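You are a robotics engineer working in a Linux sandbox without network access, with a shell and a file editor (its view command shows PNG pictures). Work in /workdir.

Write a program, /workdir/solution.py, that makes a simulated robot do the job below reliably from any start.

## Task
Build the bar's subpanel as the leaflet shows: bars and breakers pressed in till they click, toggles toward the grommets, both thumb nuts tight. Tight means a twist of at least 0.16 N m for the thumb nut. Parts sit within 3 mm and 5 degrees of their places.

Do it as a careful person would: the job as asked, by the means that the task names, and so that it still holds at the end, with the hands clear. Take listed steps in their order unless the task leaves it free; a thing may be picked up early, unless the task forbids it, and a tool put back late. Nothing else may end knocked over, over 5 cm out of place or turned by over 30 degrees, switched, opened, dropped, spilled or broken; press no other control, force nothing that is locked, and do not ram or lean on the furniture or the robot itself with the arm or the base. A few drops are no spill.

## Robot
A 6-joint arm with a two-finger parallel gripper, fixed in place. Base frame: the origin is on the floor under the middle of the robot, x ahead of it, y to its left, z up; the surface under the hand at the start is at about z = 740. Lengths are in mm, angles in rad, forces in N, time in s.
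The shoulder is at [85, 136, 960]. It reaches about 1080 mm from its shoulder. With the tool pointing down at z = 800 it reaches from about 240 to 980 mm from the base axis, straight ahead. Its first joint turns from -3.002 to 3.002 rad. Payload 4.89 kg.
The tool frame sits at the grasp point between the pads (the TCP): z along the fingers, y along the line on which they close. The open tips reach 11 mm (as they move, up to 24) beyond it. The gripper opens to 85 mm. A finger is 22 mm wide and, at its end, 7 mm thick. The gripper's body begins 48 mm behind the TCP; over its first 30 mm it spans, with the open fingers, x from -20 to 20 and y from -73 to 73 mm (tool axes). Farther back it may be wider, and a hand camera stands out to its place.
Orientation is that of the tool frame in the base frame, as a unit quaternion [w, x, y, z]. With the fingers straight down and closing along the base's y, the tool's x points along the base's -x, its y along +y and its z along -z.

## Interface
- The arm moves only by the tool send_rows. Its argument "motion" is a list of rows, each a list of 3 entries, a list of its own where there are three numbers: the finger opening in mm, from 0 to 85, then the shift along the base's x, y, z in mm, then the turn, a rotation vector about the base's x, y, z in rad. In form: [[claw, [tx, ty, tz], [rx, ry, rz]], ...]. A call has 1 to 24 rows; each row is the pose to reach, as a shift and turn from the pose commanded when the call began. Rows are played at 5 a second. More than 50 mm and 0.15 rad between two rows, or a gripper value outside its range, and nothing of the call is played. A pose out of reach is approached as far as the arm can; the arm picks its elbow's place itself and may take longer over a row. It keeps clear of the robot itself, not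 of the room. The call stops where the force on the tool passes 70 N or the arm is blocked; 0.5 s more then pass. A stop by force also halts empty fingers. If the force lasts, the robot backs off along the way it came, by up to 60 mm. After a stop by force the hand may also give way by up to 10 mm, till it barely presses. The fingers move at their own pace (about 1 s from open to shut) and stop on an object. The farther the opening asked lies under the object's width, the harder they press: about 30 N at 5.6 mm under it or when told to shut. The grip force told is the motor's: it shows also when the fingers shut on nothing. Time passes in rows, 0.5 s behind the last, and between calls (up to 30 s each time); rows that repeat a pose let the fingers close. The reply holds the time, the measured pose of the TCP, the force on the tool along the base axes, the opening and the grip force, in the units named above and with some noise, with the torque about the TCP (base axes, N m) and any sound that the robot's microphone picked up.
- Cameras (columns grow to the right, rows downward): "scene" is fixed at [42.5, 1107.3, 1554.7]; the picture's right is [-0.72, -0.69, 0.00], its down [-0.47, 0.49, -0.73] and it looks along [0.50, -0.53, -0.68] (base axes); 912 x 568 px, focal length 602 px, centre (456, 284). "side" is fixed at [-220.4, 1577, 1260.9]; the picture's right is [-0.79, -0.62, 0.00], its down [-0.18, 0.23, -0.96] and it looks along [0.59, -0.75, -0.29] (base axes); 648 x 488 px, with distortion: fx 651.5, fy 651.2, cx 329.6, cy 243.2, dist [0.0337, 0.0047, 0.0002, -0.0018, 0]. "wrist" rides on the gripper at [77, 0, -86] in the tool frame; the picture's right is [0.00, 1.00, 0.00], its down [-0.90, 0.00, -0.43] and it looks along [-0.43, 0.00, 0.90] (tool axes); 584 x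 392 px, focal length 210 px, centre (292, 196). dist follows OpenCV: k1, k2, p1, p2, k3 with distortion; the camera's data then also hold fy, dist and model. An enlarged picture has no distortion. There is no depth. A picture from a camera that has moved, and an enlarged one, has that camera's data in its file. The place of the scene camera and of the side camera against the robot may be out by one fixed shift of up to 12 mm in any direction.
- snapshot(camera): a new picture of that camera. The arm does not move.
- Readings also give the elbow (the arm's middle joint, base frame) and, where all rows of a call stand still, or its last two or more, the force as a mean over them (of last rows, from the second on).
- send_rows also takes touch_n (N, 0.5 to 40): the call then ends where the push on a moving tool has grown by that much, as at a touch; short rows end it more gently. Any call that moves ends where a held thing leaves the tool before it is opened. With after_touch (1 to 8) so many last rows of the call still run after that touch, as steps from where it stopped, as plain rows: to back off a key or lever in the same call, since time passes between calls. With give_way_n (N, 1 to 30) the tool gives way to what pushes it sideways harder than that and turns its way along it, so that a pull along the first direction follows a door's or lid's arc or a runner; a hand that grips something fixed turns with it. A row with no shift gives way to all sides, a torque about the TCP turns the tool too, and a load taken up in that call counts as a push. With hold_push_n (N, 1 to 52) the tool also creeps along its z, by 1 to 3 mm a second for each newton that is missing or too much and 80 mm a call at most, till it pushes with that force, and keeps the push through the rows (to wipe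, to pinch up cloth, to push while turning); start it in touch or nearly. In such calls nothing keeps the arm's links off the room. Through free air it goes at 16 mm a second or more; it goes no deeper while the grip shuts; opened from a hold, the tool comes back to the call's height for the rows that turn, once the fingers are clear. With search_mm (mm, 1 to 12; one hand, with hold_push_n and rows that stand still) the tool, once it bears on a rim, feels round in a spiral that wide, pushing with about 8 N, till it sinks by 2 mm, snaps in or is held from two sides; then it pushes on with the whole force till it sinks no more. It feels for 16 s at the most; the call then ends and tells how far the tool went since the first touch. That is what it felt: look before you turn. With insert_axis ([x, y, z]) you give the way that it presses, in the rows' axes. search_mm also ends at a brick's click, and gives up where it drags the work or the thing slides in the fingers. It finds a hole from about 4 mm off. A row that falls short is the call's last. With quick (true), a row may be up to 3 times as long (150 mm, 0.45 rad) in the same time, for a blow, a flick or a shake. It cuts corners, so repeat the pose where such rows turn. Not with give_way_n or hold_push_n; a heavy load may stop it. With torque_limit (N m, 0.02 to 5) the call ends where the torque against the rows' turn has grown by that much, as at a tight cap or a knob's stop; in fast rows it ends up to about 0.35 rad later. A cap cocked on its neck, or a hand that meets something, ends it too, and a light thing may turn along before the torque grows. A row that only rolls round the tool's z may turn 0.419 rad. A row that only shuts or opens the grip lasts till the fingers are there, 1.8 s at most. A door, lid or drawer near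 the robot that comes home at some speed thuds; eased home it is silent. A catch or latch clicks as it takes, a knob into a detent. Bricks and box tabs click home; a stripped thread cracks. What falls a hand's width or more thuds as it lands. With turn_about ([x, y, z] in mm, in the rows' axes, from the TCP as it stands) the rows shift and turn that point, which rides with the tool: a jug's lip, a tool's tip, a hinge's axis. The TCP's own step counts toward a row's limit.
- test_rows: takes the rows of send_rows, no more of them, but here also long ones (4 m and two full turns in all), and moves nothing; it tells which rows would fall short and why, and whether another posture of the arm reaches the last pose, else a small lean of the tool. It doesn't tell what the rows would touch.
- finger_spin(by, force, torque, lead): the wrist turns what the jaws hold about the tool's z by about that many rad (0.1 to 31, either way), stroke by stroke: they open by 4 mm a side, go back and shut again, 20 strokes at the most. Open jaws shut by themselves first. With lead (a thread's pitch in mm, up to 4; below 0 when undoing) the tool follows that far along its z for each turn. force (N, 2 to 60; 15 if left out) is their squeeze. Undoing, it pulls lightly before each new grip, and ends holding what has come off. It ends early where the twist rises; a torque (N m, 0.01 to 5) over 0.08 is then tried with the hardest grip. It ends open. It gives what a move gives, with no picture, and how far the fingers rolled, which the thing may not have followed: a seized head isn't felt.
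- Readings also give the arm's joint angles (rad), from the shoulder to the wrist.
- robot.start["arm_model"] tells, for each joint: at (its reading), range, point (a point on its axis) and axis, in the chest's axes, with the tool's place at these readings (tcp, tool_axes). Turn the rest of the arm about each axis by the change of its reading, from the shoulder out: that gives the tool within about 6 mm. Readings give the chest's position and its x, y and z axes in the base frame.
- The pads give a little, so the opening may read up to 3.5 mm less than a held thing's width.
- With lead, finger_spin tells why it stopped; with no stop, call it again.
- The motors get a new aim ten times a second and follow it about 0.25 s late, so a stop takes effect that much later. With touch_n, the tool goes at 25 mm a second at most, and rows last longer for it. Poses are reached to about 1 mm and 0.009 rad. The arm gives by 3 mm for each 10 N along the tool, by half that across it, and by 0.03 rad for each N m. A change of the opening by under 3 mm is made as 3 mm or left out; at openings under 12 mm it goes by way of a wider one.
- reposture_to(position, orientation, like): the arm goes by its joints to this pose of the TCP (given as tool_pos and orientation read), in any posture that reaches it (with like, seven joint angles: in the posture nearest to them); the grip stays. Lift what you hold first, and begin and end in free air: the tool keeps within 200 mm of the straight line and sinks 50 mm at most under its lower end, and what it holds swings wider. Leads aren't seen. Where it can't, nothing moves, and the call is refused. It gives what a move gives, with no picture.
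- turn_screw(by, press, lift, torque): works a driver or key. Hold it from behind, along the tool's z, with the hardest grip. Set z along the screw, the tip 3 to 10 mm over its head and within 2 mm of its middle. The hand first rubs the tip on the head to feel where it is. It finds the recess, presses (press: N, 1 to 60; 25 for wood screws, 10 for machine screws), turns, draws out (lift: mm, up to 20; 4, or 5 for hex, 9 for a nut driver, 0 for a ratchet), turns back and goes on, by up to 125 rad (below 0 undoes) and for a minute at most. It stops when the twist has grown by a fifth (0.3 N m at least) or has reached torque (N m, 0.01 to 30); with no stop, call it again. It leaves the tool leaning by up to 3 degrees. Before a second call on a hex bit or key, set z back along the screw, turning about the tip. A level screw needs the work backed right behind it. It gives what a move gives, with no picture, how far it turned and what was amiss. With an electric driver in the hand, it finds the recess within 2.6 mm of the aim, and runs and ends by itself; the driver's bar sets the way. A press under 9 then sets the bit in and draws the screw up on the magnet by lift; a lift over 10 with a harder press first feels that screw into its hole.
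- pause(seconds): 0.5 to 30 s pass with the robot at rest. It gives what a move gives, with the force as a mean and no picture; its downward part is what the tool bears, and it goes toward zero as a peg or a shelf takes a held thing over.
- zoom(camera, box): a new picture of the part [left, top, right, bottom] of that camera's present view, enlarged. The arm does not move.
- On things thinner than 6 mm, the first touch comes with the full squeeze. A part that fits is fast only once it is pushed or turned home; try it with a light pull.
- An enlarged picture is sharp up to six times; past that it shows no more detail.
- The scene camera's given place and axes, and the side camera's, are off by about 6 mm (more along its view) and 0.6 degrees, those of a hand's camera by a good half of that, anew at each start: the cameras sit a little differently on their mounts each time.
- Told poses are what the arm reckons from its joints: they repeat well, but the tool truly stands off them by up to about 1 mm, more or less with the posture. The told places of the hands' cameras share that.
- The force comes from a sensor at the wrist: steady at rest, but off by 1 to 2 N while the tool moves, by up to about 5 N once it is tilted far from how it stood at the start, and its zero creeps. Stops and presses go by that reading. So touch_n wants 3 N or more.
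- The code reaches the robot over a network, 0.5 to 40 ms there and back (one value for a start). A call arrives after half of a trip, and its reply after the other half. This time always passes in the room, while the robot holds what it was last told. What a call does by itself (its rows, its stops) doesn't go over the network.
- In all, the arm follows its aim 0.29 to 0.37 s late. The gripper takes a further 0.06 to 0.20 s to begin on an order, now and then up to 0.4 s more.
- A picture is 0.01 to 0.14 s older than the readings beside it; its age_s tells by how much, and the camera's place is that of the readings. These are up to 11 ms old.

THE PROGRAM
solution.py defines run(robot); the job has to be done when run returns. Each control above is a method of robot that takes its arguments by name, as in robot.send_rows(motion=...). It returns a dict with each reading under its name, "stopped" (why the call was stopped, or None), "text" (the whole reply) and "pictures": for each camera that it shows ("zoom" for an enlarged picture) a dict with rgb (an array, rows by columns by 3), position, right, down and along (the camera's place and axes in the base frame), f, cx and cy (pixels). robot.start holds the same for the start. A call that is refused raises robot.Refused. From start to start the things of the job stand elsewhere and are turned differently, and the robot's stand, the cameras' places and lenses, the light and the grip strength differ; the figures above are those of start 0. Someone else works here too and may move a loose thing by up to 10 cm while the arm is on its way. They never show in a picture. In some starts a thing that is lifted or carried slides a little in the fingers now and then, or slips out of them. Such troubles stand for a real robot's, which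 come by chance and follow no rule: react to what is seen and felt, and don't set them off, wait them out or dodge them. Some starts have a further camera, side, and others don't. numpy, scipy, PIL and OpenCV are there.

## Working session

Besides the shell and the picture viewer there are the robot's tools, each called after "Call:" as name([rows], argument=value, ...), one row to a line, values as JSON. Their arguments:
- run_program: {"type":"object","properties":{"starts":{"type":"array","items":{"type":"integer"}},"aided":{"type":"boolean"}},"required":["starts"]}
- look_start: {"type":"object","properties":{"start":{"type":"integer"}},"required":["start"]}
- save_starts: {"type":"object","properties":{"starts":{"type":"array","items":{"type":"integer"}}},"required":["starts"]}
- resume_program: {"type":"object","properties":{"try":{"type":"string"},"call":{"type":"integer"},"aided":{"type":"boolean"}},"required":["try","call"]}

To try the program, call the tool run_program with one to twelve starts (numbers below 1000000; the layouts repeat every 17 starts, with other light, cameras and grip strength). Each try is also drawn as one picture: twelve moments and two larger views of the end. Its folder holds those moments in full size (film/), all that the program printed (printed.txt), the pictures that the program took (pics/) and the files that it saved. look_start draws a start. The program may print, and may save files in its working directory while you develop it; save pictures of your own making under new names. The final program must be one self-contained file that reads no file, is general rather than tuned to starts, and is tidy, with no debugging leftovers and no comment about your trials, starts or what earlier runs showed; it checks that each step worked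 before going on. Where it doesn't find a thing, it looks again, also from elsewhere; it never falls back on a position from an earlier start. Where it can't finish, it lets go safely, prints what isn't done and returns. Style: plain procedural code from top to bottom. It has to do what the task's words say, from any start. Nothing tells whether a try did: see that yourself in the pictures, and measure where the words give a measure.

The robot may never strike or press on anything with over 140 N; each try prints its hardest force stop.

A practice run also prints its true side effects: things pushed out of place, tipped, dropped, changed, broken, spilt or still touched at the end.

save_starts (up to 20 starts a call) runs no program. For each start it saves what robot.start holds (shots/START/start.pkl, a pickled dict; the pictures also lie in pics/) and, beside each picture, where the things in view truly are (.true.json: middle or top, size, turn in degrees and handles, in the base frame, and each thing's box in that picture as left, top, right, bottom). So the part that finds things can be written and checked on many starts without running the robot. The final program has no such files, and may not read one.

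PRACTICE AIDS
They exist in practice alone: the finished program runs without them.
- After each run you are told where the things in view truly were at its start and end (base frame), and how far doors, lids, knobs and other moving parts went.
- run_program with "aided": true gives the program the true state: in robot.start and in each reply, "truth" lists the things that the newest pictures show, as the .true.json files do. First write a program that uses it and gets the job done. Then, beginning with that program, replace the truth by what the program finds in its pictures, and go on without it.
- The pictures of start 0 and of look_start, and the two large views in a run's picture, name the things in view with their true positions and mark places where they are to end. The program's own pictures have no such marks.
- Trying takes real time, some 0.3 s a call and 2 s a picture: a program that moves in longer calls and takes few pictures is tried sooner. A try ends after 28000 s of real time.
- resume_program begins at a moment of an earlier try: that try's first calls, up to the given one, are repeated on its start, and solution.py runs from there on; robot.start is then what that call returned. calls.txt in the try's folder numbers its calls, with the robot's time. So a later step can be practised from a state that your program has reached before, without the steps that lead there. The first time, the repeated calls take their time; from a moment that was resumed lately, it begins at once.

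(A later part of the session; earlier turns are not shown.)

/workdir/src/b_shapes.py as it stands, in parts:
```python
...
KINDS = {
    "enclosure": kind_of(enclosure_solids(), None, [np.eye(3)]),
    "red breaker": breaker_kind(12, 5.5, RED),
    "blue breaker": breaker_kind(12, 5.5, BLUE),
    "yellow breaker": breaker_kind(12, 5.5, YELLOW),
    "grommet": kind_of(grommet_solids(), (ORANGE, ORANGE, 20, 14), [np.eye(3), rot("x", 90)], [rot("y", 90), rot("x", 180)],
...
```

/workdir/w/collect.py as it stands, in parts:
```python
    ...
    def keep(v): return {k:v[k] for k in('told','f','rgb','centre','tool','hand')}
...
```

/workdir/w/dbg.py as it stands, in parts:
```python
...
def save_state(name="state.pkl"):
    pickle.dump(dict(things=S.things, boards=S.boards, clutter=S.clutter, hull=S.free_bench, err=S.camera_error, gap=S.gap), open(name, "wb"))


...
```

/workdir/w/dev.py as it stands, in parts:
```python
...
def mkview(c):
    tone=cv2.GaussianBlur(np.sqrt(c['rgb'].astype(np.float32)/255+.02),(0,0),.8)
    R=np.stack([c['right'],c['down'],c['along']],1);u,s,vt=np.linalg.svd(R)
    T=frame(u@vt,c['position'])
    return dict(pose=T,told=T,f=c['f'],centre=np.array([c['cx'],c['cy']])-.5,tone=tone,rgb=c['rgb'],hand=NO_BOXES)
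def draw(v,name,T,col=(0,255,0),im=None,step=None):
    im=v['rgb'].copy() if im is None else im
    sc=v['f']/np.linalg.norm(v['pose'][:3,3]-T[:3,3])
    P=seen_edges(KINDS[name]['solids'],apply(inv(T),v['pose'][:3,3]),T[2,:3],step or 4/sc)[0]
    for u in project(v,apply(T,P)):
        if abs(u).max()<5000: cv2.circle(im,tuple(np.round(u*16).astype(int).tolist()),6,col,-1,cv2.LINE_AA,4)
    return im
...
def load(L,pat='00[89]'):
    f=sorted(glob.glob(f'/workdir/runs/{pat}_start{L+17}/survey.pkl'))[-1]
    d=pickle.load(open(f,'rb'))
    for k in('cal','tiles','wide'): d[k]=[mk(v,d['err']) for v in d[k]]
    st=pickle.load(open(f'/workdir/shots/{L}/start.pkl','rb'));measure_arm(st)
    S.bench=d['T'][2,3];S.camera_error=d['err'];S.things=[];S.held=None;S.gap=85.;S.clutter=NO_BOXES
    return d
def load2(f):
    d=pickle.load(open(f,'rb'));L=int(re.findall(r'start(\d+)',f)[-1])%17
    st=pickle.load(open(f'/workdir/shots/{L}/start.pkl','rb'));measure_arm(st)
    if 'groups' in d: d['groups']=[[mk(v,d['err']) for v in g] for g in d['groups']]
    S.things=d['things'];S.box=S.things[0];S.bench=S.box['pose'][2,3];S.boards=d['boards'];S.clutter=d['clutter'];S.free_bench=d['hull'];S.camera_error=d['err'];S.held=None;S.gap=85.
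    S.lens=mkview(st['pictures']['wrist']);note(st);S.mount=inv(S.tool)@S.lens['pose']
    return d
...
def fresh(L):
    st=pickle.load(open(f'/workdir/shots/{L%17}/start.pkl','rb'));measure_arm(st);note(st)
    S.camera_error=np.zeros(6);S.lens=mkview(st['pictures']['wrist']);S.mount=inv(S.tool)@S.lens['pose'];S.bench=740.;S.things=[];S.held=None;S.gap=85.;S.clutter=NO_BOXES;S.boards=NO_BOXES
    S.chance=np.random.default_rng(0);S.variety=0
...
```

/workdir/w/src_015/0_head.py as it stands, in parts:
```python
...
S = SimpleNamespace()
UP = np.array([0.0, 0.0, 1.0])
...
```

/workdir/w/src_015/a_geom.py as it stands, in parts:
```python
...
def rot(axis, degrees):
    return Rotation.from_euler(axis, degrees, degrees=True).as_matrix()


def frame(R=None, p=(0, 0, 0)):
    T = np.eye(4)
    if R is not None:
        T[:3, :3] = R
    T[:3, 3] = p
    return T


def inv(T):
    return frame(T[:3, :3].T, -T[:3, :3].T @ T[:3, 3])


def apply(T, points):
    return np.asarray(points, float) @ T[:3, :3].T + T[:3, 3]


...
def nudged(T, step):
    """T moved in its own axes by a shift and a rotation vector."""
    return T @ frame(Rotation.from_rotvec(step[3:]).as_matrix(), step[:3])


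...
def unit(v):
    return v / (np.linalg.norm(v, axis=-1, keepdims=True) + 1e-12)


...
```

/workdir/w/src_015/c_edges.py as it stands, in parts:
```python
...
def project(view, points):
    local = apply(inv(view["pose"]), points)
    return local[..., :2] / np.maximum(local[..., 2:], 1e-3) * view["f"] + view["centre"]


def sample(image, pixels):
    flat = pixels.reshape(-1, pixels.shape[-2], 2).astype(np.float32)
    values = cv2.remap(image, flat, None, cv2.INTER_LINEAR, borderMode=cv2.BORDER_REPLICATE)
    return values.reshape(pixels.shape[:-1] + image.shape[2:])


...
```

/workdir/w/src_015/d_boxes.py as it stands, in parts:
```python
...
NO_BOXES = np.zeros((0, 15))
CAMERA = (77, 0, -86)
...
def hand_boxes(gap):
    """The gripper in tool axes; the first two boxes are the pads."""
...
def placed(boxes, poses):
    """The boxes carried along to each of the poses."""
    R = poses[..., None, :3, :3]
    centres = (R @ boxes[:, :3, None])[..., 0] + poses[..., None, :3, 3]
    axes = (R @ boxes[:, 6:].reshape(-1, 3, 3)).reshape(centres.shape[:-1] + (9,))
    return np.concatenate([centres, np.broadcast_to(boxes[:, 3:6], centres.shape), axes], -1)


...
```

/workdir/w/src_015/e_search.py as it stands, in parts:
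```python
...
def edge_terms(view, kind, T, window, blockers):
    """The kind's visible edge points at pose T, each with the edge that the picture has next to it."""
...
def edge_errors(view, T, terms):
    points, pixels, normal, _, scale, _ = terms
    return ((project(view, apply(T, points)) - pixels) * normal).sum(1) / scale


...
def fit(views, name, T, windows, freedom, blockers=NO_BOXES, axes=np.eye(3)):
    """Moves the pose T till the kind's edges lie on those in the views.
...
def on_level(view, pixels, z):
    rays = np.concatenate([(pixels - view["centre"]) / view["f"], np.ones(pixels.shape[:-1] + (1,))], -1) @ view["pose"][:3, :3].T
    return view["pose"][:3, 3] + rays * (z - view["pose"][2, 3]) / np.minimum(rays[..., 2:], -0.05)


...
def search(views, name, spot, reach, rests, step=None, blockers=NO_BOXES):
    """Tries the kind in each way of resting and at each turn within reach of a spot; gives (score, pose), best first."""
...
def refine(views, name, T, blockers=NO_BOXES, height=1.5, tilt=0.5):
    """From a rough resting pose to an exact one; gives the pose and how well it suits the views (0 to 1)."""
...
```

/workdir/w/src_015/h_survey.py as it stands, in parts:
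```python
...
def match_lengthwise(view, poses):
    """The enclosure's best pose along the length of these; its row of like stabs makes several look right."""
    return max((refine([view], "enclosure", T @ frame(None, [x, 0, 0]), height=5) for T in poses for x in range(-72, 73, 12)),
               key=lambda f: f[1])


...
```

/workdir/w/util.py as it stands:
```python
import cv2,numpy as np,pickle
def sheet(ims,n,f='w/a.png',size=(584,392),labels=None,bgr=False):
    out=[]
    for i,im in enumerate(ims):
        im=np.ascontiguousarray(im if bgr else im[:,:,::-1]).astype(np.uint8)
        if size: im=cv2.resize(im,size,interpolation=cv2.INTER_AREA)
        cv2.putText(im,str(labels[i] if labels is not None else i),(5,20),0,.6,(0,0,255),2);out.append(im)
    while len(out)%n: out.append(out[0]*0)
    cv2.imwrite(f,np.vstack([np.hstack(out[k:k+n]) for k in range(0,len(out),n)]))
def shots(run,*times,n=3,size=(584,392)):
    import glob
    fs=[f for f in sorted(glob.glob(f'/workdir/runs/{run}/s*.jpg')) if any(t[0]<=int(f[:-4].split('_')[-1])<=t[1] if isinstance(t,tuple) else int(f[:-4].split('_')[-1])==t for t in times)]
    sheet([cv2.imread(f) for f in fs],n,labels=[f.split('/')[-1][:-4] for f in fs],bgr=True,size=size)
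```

```bash
cd /workdir && cat >> w/dev.py <<'E'
def raw_of(run,t,k=0,gap=85):
    "the raw picture behind the k-th overlay at time t"
    o=sorted(glob.glob(f'/workdir/runs/{run}/s*_{t}.jpg'))[k];o=cv2.resize(cv2.imread(o),(73,49),interpolation=cv2.INTER_AREA).astype(int)
    if S.__dict__.get('thumbs',(None,))[0]!=run:
        fs=sorted(glob.glob(f'/workdir/runs/{run}/pics/*zoom.png'));S.thumbs=(run,fs,np.array([cv2.resize(cv2.imread(f),(73,49),interpolation=cv2.INTER_AREA) for f in fs]))
    f=S.thumbs[1][np.abs(S.thumbs[2]-o).mean((1,2,3)).argmin()]
    c=json.load(open(f[:-4]+'.json'));c['rgb']=cv2.imread(f)[...,::-1].copy();c['position']=np.array(c['position'])-S.camera_shift
    v=mkview(c);v['tool']=v['told']@inv(S.mount);v['hand']=placed(hand_boxes(gap),v['tool']);v['pose']=nudged(v['told'],S.camera_error);v['file']=f;return v
def open_run(run):
    d=load2(f'/workdir/runs/{run}/state.pkl');st=pickle.load(open(f'/workdir/shots/{int(run.split("start")[1])%17}/start.pkl','rb'))
    c=json.load(open(f'/workdir/runs/{run}/pics/000_wrist.json'));c['rgb']=st['pictures']['wrist']['rgb']
    S.camera_shift=np.array(c['position'])-apply(S.tool,CAMERA);c['position']=np.array(c['position'])-S.camera_shift
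    S.lens=mkview(c);S.mount=inv(S.tool)@S.lens['pose'];S.chance=np.random.default_rng(0);S.variety=0
    return [l.split() for l in open(f'/workdir/runs/{run}/log.txt')]
E
cat > w/t15.py <<'E'
from dev import *
ims=[]
for run in sys.argv[1:]:
    L=open_run(run);print(run,S.camera_shift)
    for l in L:
        if l[1]=='take' and l[2]=='bar' and int(l[0][:-1])<520:
            v=raw_of(run,int(l[0][:-1]),gap=float(l[3])+11)
            c=on_level(v,np.array([292.,196]),S.bench+8)-8*UP;k=KINDS['bar']
            R=[]
            for rest in k['usual']+k['unusual'][:1]:
                R+=[refine([v],'bar',T,height=1.5) for _,T in search([v],'bar',c,10,[rest])]
            R.sort(key=lambda r:-r[1])
            print(l[0],l[4],[(round(q,2),T[:3,2].round(0).tolist()) for T,q in R[:4]])
            ims.append(draw(v,'bar',R[0][0]))
sheet(ims[:12],4,size=(438,294))
E
cd w; OMP_NUM_THREADS=1 python3 t15.py 015_start49 015_start36 015_start39| sed 's/np.float64//g'
```

```text
015_start49 [  7.67 108.    -3.05]
116s 0.75 [((0.73), [-0.0, -1.0, -0.0]), ((0.67), [0.0, 1.0, 0.0]), ((0.44), [0.0, 0.0, -1.0]), ((0.38), [-0.0, 0.0, -1.0])]
146s 0.65 [((0.67), [-0.0, 0.0, 1.0]), ((0.65), [0.0, -0.0, -1.0]), ((0.4), [-1.0, 1.0, -0.0]), ((0.32), [-0.0, 1.0, -0.0])]
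217s 0.75 [((0.72), [-1.0, 1.0, -0.0]), ((0.69), [1.0, -1.0, 0.0]), ((0.37), [0.0, 0.0, 1.0]), ((0.32), [0.0, 0.0, -1.0])]
312s 0.8 [((0.82), [-0.0, -0.0, -1.0]), ((0.8), [0.0, 0.0, 1.0]), ((0.52), [-1.0, -1.0, -0.0]), ((0.46), [1.0, 1.0, -0.0])]
350s 0.68 [((0.77), [-1.0, 1.0, 0.0]), ((0.6), [1.0, -1.0, -0.0]), ((0.38), [-0.0, 0.0, -1.0]), ((0.38), [0.0, -0.0, 1.0])]
385s 0.62 [((0.69), [-0.0, 0.0, -1.0]), ((0.56), [0.0, -0.0, 1.0]), ((0.37), [1.0, -1.0, 0.0]), ((0.37), [-1.0, 1.0, -0.0])]
516s 0.68 [((0.49), [0.0, -0.0, -1.0]), ((0.42), [-0.0, 0.0, 1.0]), ((0.39), [-1.0, 1.0, -0.0]), ((0.36), [1.0, -1.0, 0.0])]
015_start36 [-45.73  -9.18  56.25]
106s 0.77 [((0.31), [-0.0, 0.0, -1.0]), ((0.3), [-0.0, -0.0, 1.0]), ((0.29), [0.0, -1.0, 0.0]), ((0.27), [-0.0, 0.0, -1.0])]
135s 0.79 [((0.37), [1.0, -0.0, 0.0]), ((0.31), [0.0, 0.0, 1.0]), ((0.3), [-0.0, -0.0, -1.0]), ((0.3), [-1.0, 0.0, -0.0])]
165s 0.71 [((0.31), [0.0, 0.0, 1.0]), ((0.3), [0.0, -1.0, 0.0]), ((0.3), [-0.0, -0.0, -1.0]), ((0.27), [-0.0, 1.0, 0.0])]
015_start39 [339.57 319.47  68.15]
111s 0.76 [((0.3), [0.0, -0.0, 1.0]), ((0.3), [-0.0, -0.0, -1.0]), ((0.26), [0.0, 0.0, -1.0]), ((0.25), [0.0, 1.0, 0.0])]
145s 0.73 [((0.27), [0.0, 0.0, -1.0]), ((0.25), [-0.0, -0.0, -1.0]), ((0.25), [-0.0, -0.0, 1.0]), ((0.22), [0.0, -0.0, 1.0])]
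183s 0.72 [((0.3), [0.0, 0.0, -1.0]), ((0.28), [0.0, -0.0, -1.0]), ((0.28), [0.0, 1.0, 0.0]), ((0.25), [-0.0, 0.0, 1.0])]
243s 0.8 [((0.32), [-0.0, -0.0, -1.0]), ((0.31), [-0.0, -0.0, 1.0]), ((0.31), [-0.0, -1.0, 0.0]), ((0.31), [0.0, 0.0, -1.0])]
272s 0.73 [((0.36), [1.0, -0.0, 0.0]), ((0.33), [-0.0, 0.0, -1.0]), ((0.23), [0.0, -0.0, 1.0]), ((0.22), [0.0, -0.0, 1.0])]
307s 0.76 [((0.29), [-0.0, 0.0, -1.0]), ((0.28), [0.0, -1.0, -0.0]), ((0.28), [-0.0, -0.0, -1.0]), ((0.26), [0.0, 1.0, 0.0])]
peak MB 152 cpu 9
```

```bash
cd /workdir && python3 - <<'E'
s=open('w/dev.py').read()
a=s.index("    c=json.load(open(f'/workdir/runs/{run}/pics/000_wrist.json'))");b=s.index("    return [l.split()")
s=s[:a]+"    S.camera_shift=d.get('shift',np.zeros(3));S.mount=d.get('mount',frame(S.mount[:3,:3],CAMERA));S.chance=np.random.default_rng(0);S.variety=0\n"+s[b:]
open('w/dev.py','w').write(s)
s=open('w/dbg.py').read().replace('gap=S.gap)','gap=S.gap, shift=S.camera_shift, mount=S.mount)')
open('w/dbg.py','w').write(s)
s=open('w/t15.py').read().replace('height=1.5','height=5')
open('w/t15.py','w').write(s)
E
cd w; OMP_NUM_THREADS=1 python3 t15.py 015_start49 015_start36 015_start39| sed 's/np.float64//g'
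```

```text
015_start49 [0. 0. 0.]
116s 0.75 [((0.76), [-0.0, -1.0, -0.0]), ((0.71), [0.0, 1.0, 0.0]), ((0.51), [0.0, 0.0, -1.0]), ((0.43), [-0.0, -0.0, 1.0])]
146s 0.65 [((0.67), [-0.0, 0.0, 1.0]), ((0.67), [0.0, -0.0, -1.0]), ((0.37), [1.0, -1.0, 0.0]), ((0.36), [-1.0, 1.0, -0.0])]
217s 0.75 [((0.75), [-1.0, 1.0, 0.0]), ((0.73), [1.0, -1.0, -0.0]), ((0.36), [-0.0, -0.0, -1.0]), ((0.34), [0.0, 0.0, 1.0])]
312s 0.8 [((0.81), [-0.0, -0.0, -1.0]), ((0.81), [0.0, -0.0, 1.0]), ((0.47), [-1.0, -1.0, 0.0]), ((0.46), [1.0, 1.0, -0.0])]
350s 0.68 [((0.82), [-1.0, 1.0, -0.0]), ((0.63), [1.0, -1.0, -0.0]), ((0.43), [-0.0, -0.0, 1.0]), ((0.39), [-0.0, 0.0, -1.0])]
385s 0.62 [((0.69), [-0.0, 0.0, -1.0]), ((0.58), [0.0, -0.0, 1.0]), ((0.43), [-1.0, 1.0, -0.0]), ((0.43), [1.0, -1.0, 0.0])]
516s 0.68 [((0.49), [0.0, 0.0, -1.0]), ((0.42), [-0.0, 0.0, 1.0]), ((0.39), [-1.0, 1.0, -0.0]), ((0.37), [-1.0, 1.0, -0.0])]
015_start36 [0. 0. 0.]
106s 0.77 [((0.77), [0.0, -1.0, -0.0]), ((0.63), [-0.0, 1.0, 0.0]), ((0.49), [0.0, 0.0, -1.0]), ((0.43), [0.0, 0.0, 1.0])]
135s 0.79 [((0.78), [1.0, -0.0, -0.0]), ((0.62), [-1.0, 0.0, 0.0]), ((0.47), [-0.0, 0.0, -1.0]), ((0.41), [0.0, -0.0, 1.0])]
165s 0.71 [((0.72), [0.0, -0.0, 1.0]), ((0.65), [-0.0, 0.0, -1.0]), ((0.42), [-0.0, 1.0, -0.0]), ((0.36), [-0.0, -1.0, -0.0])]
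015_start39 [0. 0. 0.]
111s 0.76 [((0.76), [1.0, -0.0, -0.0]), ((0.61), [-1.0, 0.0, -0.0]), ((0.45), [-0.0, 0.0, 1.0]), ((0.33), [-0.0, 0.0, -1.0])]
145s 0.73 [((0.74), [1.0, -0.0, -0.0]), ((0.67), [-1.0, 0.0, 0.0]), ((0.4), [0.0, -0.0, -1.0]), ((0.4), [-0.0, 0.0, 1.0])]
183s 0.72 [((0.72), [-0.0, 0.0, 1.0]), ((0.72), [-0.0, -0.0, -1.0]), ((0.42), [0.0, 1.0, -0.0]), ((0.39), [-0.0, -1.0, 0.0])]
243s 0.8 [((0.8), [0.0, 1.0, 0.0]), ((0.71), [-0.0, -1.0, -0.0]), ((0.49), [0.0, 0.0, 1.0]), ((0.4), [-0.0, -0.0, -1.0])]
272s 0.73 [((0.74), [-0.0, 1.0, 0.0]), ((0.72), [0.0, -1.0, -0.0]), ((0.36), [-0.0, -0.0, 1.0]), ((0.35), [-0.0, -0.0, -1.0])]
307s 0.76 [((0.77), [-0.0, -0.0, 1.0]), ((0.76), [0.0, 0.0, -1.0]), ((0.51), [0.0, 1.0, -0.0]), ((0.48), [-0.0, -1.0, 0.0])]
peak MB 155 cpu 7
```

View /workdir/w/w/a.png

```text
The path /workdir/w/w/a.png does not exist. Please provide a valid path.
```

```bash
cd /workdir && sed -i "s#f='w/a.png'#f='/workdir/w/a.png'#" w/util.py && cat > w/t15.py <<'E'
from dev import *
ims=[];keep=[]
for run in sys.argv[1:]:
    L=open_run(run)
    for l in L:
        if l[1]=='take' and l[2]=='bar' and int(l[0][:-1])<420:
            v=raw_of(run,int(l[0][:-1]),gap=float(l[3])+11)
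            c=on_level(v,np.array([292.,196]),S.bench+8)-8*UP;k=KINDS['bar']
            R=[]
            for rest in k['usual']+k['unusual'][:1]:
                R+=[refine([v],'bar',T,height=5) for _,T in search([v],'bar',c,10,[rest])]
            R.sort(key=lambda r:-r[1])
            u=project(v,apply(R[0][0],k['middle'])).astype(int)
            ims.append(v['rgb'][max(0,u[1]-130):u[1]+130,u[0]-150:u[0]+150]);keep.append((run+' '+l[0],v,R[0][0]))
pickle.dump(keep,open('bars.pkl','wb'))
sheet(ims,6,size=(300,260),labels=[k[0][9:] for k in keep])
E
cd w; OMP_NUM_THREADS=1 python3 t15.py 015_start{49,36,39,34,38,43,46,48}| sed 's/np.float64//g'
```

```text
peak MB 622 cpu 18
```

View /workdir/w/a.png

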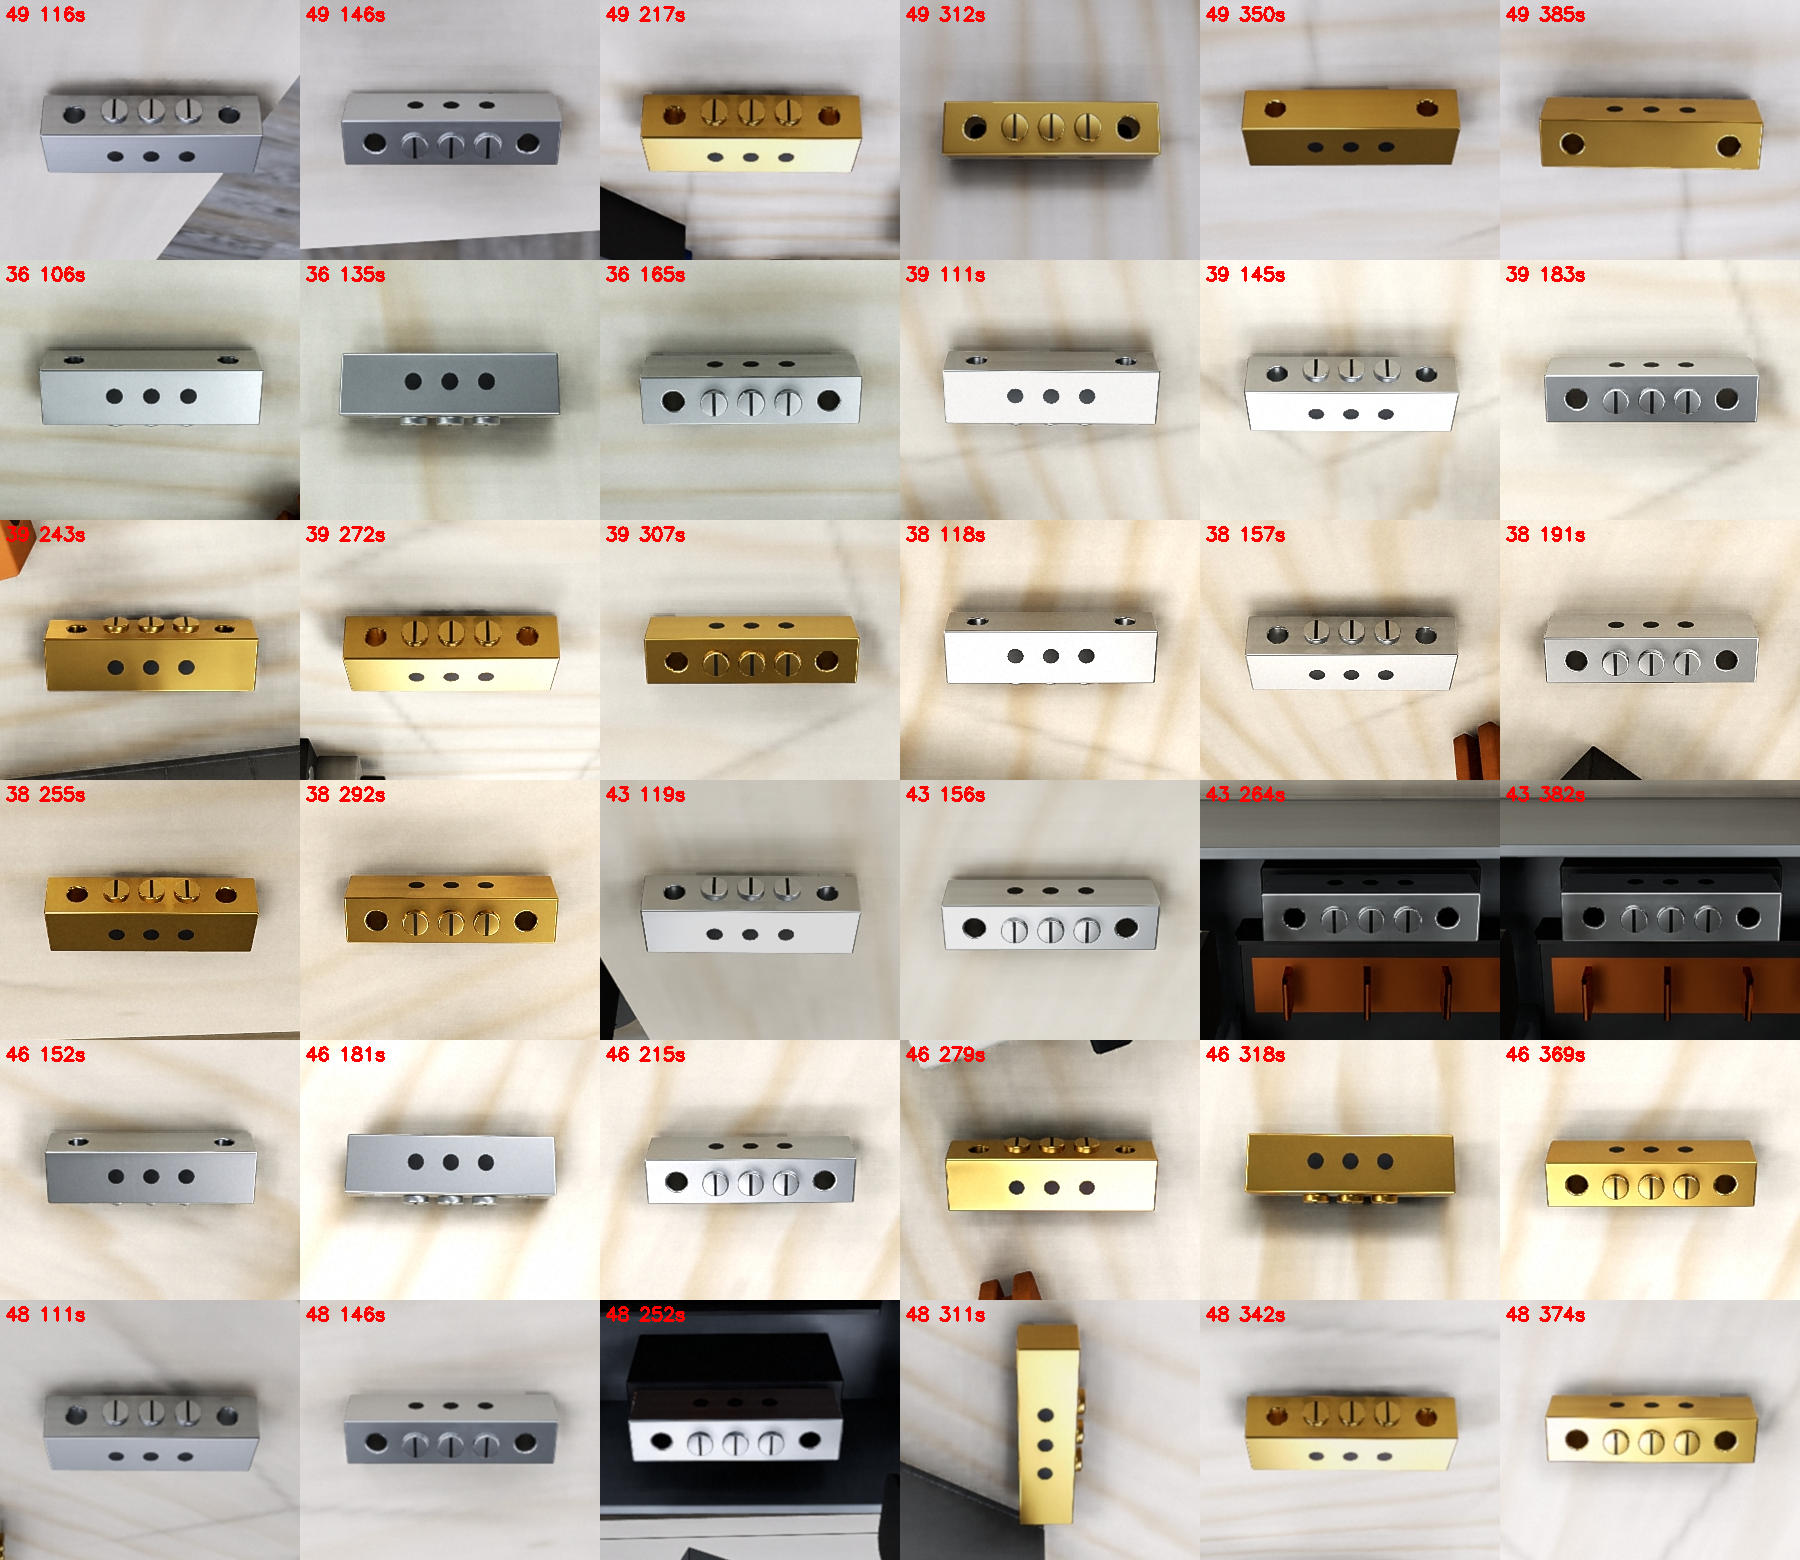

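```bash
cd /workdir && cat > w/t16.py <<'E'
from dev import *
fresh(0)
K=pickle.load(open('bars.pkl','rb'))
def evidence(v,name,T):
    t=edge_terms(v,KINDS[name],T,.9,NO_BOXES)
    if not t: return 0
    near=np.abs(edge_errors(v,T,t))<.3+.5/t[4]
    return np.sum(near*np.minimum(t[3]/.03,1)-.5)
tw=frame(rot('x',180),[0,0,14.2]);ims=[]
for n,v,T in K:
    P=[T,T@tw];e=[evidence(v,'bar',p) for p in P]
    print(n[9:],np.round(e),end=' | ')
    B=P[int(np.argmax(e))];u=project(v,apply(B,[0,0,7])).astype(int)
    ims.append(draw(v,'bar',B)[max(0,u[1]-130):u[1]+130,u[0]-150:u[0]+150])
sheet(ims,6,size=(240,208),labels=[k[0][9:] for k in K])
E
cd w; OMP_NUM_THREADS=1 python3 t16.py; cat o1.txt | grep -E "runs|!|room|Error|peak"
```

```text
49 116s [92. 50.] | 49 146s [49. 24.] | 49 217s [111.  73.] | 49 312s [56. 68.] | 49 350s [95. 50.] | 49 385s [53.  3.] | 36 106s [78. 35.] | 36 135s [64. 25.] | 36 165s [51. 14.] | 39 111s [71. 33.] | 39 145s [85. 48.] | 39 183s [80. 59.] | 39 243s [118.  65.] | 39 272s [107.  69.] | 39 307s [113.  89.] | 38 118s [76. 28.] | 38 157s [82. 42.] | 38 191s [70. 37.] | 38 255s [100.  71.] | 38 292s [90. 59.] | 43 119s [79. 44.] | 43 156s [39. 35.] | 43 264s [-14. -25.] | 43 382s [-10. -35.] | 46 152s [69. 24.] | 46 181s [58. -1.] | 46 215s [69. 44.] | 46 279s [97. 50.] | 46 318s [75. 25.] | 46 369s [ 67. 101.] | 48 111s [79. 40.] | 48 146s [59. 31.] | 48 252s [-30. -50.] | 48 311s [85. 43.] | 48 342s [94. 60.] | 48 374s [89. 51.] | peak MB 390 cpu 1
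../runs/015_start34/state.pkl
../runs/015_start36/state.pkl
   [!gro w31 15>15 r4,15 @[276.  36.]] [gro w16 0>0 r15,9] 6s
../runs/015_start39/state.pkl
../runs/015_start48/state.pkl
../runs/015_start49/state.pkl
   [!gro w31 7>7 r4,15 @[271.  52.]] [gro w16 0>0 r15,9] 6s
../runs/013_start20/state.pkl
```

View /workdir/w/a.png

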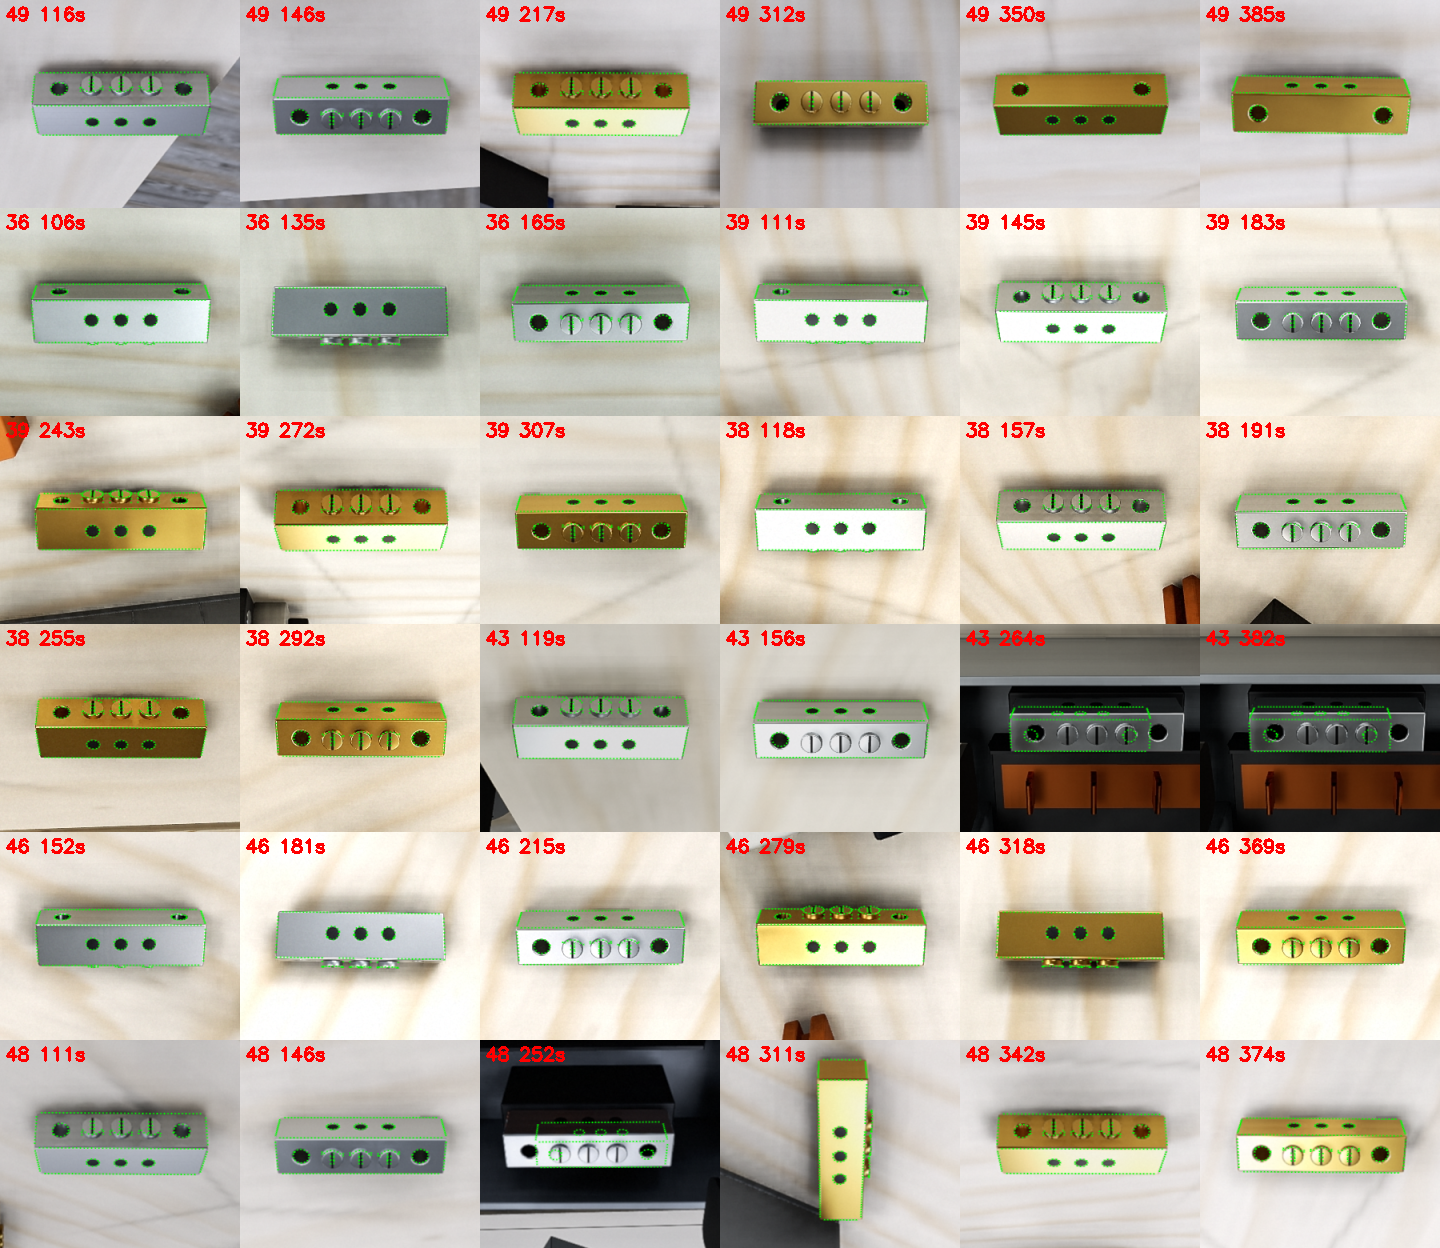

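```bash
cd /workdir && cat > w/t16.py <<'E'
from dev import *
fresh(0)
K=pickle.load(open('bars.pkl','rb'))
def evidence(v,name,T):
    t=edge_terms(v,KINDS[name],T,.9,NO_BOXES)
    if not t: return 0
    near=np.abs(edge_errors(v,T,t))<.45+.5/t[4]
    return np.sum(near*np.minimum(t[3]/.03,1)-.35)
tw=frame(rot('x',180),[0,0,14.2]);ims=[]
for n,v,T in K:
    if n[9:] in('43 264s','43 382s','48 252s'): continue
    P=[fit([v],'bar',p,[1.5,1.0],(2,2,2,.5,.5,2))[0] for p in (T,T@tw)];e=[evidence(v,'bar',p) for p in P]
    print(n[9:],np.round(e),round(P[int(np.argmax(e))][2,2]),end=' | ')
E
cd w; OMP_NUM_THREADS=1 python3 t16.py
```

```text
49 116s [141.  95.] 0 | 49 146s [92. 65.] 1 | 49 217s [150. 112.] 0 | 49 312s [77. 98.] 1 | 49 350s [126.  96.] 0 | 49 385s [101.  66.] -1 | 36 106s [115.  78.] 0 | 36 135s [99. 58.] 0 | 36 165s [114.  63.] 1 | 39 111s [114.  83.] 0 | 39 145s [132.  85.] 0 | 39 183s [119.  92.] 1 | 39 243s [164. 108.] 0 | 39 272s [148. 110.] 0 | 39 307s [157. 127.] 1 | 38 118s [110.  75.] 0 | 38 157s [135.  87.] 0 | 38 191s [122.  95.] 1 | 38 255s [169. 111.] 0 | 38 292s [151. 103.] 1 | 43 119s [133.  82.] 0 | 43 156s [102.  97.] -1 | 46 152s [105.  76.] 0 | 46 181s [106.  51.] 0 | 46 215s [114.  74.] 1 | 46 279s [157. 104.] 0 | 46 318s [108.  57.] 0 | 46 369s [110. 144.] 1 | 48 111s [117.  84.] 0 | 48 146s [101.  75.] 1 | 48 311s [117.  77.] 0 | 48 342s [145. 105.] 0 | 48 374s [160. 106.] 1 | peak MB 351 cpu 1
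```

```bash
cd /workdir && cat > w/t16.py <<'E'
from dev import *
fresh(0)
K=pickle.load(open('bars.pkl','rb'))
def busy(v,T,z):
    x,y=np.meshgrid(np.arange(-12,12.1,.4),np.arange(-2,2.1,1))
    tone=sample(v['tone'],project(v,apply(T,np.stack([x,y,0*x+z],-1)))).mean((0,2))
    return np.abs(tone[4:]+tone[:-4]-2*tone[2:-2]).mean()/tone.mean()
for n,v,T in K:
    if n[9:] in('43 264s','43 382s','48 252s'): continue
    c=unit(apply(inv(T),v['pose'][:3,3])-[0,0,7.1])[2]
    print(n[9:],'cos %.2f'%c,'%.3f'%busy(v,T,15 if c>0 else -.8),end=' | ')
E
cd w; OMP_NUM_THREADS=1 python3 t16.py
```

```text
49 116s cos 0.76 0.177 | 49 146s cos 0.87 0.157 | 49 217s cos 0.80 0.206 | 49 312s cos -0.99 0.172 | 49 350s cos -0.76 0.002 | 49 385s cos -0.91 0.002 | 36 106s cos -0.41 0.004 | 36 135s cos 0.08 0.147 | 36 165s cos 0.92 0.190 | 39 111s cos -0.42 0.003 | 39 145s cos 0.72 0.177 | 39 183s cos 0.94 0.197 | 39 243s cos 0.42 0.316 | 39 272s cos 0.81 0.227 | 39 307s cos 0.91 0.171 | 38 118s cos -0.41 0.005 | 38 157s cos 0.77 0.218 | 38 191s cos 0.91 0.193 | 38 255s cos 0.72 0.235 | 38 292s cos 0.91 0.176 | 43 119s cos 0.69 0.181 | 43 156s cos -0.88 0.178 | 46 152s cos -0.42 0.003 | 46 181s cos 0.10 0.119 | 46 215s cos 0.91 0.208 | 46 279s cos 0.41 0.159 | 46 318s cos 0.09 0.316 | 46 369s cos -0.91 0.228 | 48 111s cos 0.80 0.153 | 48 146s cos 0.87 0.126 | 48 311s cos -0.02 0.003 | 48 342s cos 0.81 0.179 | 48 374s cos 0.91 0.163 | peak MB 349 cpu 0
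```

```bash
cd /workdir && cat > w/t15.py <<'E'
from dev import *
ims=[];keep=[]
for run in sys.argv[1:]:
    L=open_run(run)
    for l in L:
        if l[1]=='take' and l[2]=='grommet':
            v=raw_of(run,int(l[0][:-1]),gap=float(l[3])+11)
            c=on_level(v,np.array([292.,196]),S.bench+14)-14*UP;k=KINDS['grommet']
            R=[]
            for rest in k['usual']+k['unusual']:
                R+=[refine([v],'grommet',T,height=3) for _,T in search([v],'grommet',c,10,[rest])]
            R.sort(key=lambda r:-r[1])
            print(run[9:],l[0],l[4],[(round(q,2),T[2,:3].round(0).astype(int).tolist()) for T,q in R[:4]])
            u=project(v,apply(R[0][0],k['middle'])).astype(int)
            ims.append(v['rgb'][max(0,u[1]-130):u[1]+130,u[0]-150:u[0]+150]);keep.append((run+' '+l[0],v,R[0][0]))
pickle.dump(keep,open('gro.pkl','wb'))
sheet(ims,6,size=(270,234),labels=[k[0][9:] for k in keep])
E
cd w; OMP_NUM_THREADS=1 python3 t15.py 015_start{49,39,34,38,43,46,48}| sed 's/np.float64//g'; cat ../runs/01[35]*/log.txt | awk '$2=="take"{k=$3; q=($3~/bar|grommet|cover/)?$5:$6; print k,q}' | sort -k1,1 -k2,2n | awk '{a[$1]=a[$1]" "$2} END{for(k in a){n=split(a[k],x," "); print k,n,x[1],x[2],x[3],x[4],x[5],"med",x[int(n/2)]}}'
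```

```text
49 1459s 0.87 [((0.88), [0, 0, 1]), ((0.87), [0, 0, -1]), ((0.84), [-1, 0, 0]), ((0.82), [-1, 0, 0])]
49 1539s 0.85 [((0.78), [0, 0, 1]), ((0.74), [0, 0, -1]), ((0.7), [-1, 0, 0]), ((0.62), [-1, 0, 0])]
49 1573s 0.89 [((0.89), [0, 0, 1]), ((0.87), [0, 0, -1]), ((0.83), [-1, 0, 0]), ((0.81), [-1, 0, 0])]
39 740s 0.89 [((0.88), [0, 0, 1]), ((0.87), [0, 0, -1]), ((0.83), [-1, 0, 0]), ((0.81), [-1, 0, 0])]
39 804s 0.88 [((0.88), [0, 0, 1]), ((0.87), [0, 0, -1]), ((0.82), [-1, 0, 0]), ((0.81), [-1, 0, 0])]
39 844s 0.89 [((0.89), [0, 0, 1]), ((0.87), [0, 0, -1]), ((0.83), [-1, 0, 0]), ((0.81), [-1, 0, 0])]
34 111s 0.81 [((0.88), [0, 0, 1]), ((0.76), [0, 0, -1]), ((0.65), [-1, 0, 0]), ((0.64), [-1, 0, 0])]
34 261s 0.79 [((0.8), [0, 1, 0]), ((0.72), [0, 1, 0]), ((0.32), [-1, 0, 0]), ((0.32), [0, 0, 1])]
34 296s 0.78 [((0.79), [0, 1, 0]), ((0.71), [0, 1, 0]), ((0.34), [0, 0, -1]), ((0.34), [0, 0, 1])]
34 338s 0.83 [((0.83), [0, 1, 0]), ((0.7), [0, 1, 0]), ((0.35), [0, 0, -1]), ((0.33), [-1, 0, 0])]
34 388s 0.85 [((0.85), [0, 1, 0]), ((0.75), [0, 1, 0]), ((0.39), [0, 0, -1]), ((0.37), [0, 0, 1])]
34 424s 0.86 [((0.86), [0, 1, 0]), ((0.73), [0, 1, 0]), ((0.4), [0, 0, -1]), ((0.35), [0, 0, 1])]
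34 468s 0.86 [((0.86), [0, 1, 0]), ((0.7), [0, 1, 0]), ((0.39), [0, 0, -1]), ((0.33), [-1, 0, 0])]
34 513s 0.84 [((0.84), [0, 1, 0]), ((0.69), [0, 1, 0]), ((0.33), [-1, 0, 0]), ((0.33), [-1, 0, 0])]
34 1316s 0.88 [((0.88), [0, 0, 1]), ((0.86), [0, 0, -1]), ((0.84), [-1, 0, 0]), ((0.81), [-1, 0, 0])]
34 1363s 0.87 [((0.87), [0, 1, 0]), ((0.74), [0, 1, 0]), ((0.41), [0, 0, 1]), ((0.39), [0, 0, -1])]
34 1395s 0.86 [((0.85), [0, 0, 1]), ((0.84), [0, 0, -1]), ((0.81), [-1, 0, 0]), ((0.8), [-1, 0, 0])]
38 963s 0.89 [((0.89), [0, 0, 1]), ((0.89), [0, 0, -1]), ((0.83), [-1, 0, 0]), ((0.82), [-1, 0, 0])]
38 1006s 0.89 [((0.89), [0, 0, 1]), ((0.88), [0, 0, -1]), ((0.85), [-1, 0, 0]), ((0.83), [-1, 0, 0])]
43 1057s 0.88 [((0.88), [0, 0, 1]), ((0.86), [0, 0, -1]), ((0.84), [-1, 0, 0]), ((0.81), [-1, 0, 0])]
46 1123s 0.89 [((0.89), [0, 0, 1]), ((0.87), [0, 0, -1]), ((0.84), [-1, 0, 0]), ((0.82), [-1, 0, 0])]
46 1232s 0.9 [((0.9), [0, 0, 1]), ((0.88), [0, 0, -1]), ((0.85), [-1, 0, 0]), ((0.82), [-1, 0, 0])]
48 946s 0.88 [((0.88), [0, 0, 1]), ((0.86), [0, 0, -1]), ((0.83), [-1, 0, 0]), ((0.81), [-1, 0, 0])]
48 1005s 0.88 [((0.88), [0, 0, 1]), ((0.86), [0, 0, -1]), ((0.82), [-1, 0, 0]), ((0.81), [-1, 0, 0])]
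peak MB 411 cpu 14
red 47 0.09 0.76 0.79 0.81 0.83 med 0.86
yellow 27 0.1 0.83 0.84 0.84 0.85 med 0.86
main 26 0.11 0.59 0.64 0.66 0.75 med 0.82
thumb 35 0.6 0.63 0.67 0.68 0.68 med 0.76
grommet 28 0.78 0.79 0.81 0.83 0.84 med 0.87
cover 8 0.6 0.6 0.61 0.62 0.66 med 0.62
blue 44 0.75 0.76 0.78 0.8 0.81 med 0.85
bar 71 0.62 0.65 0.66 0.67 0.67 med 0.73
```

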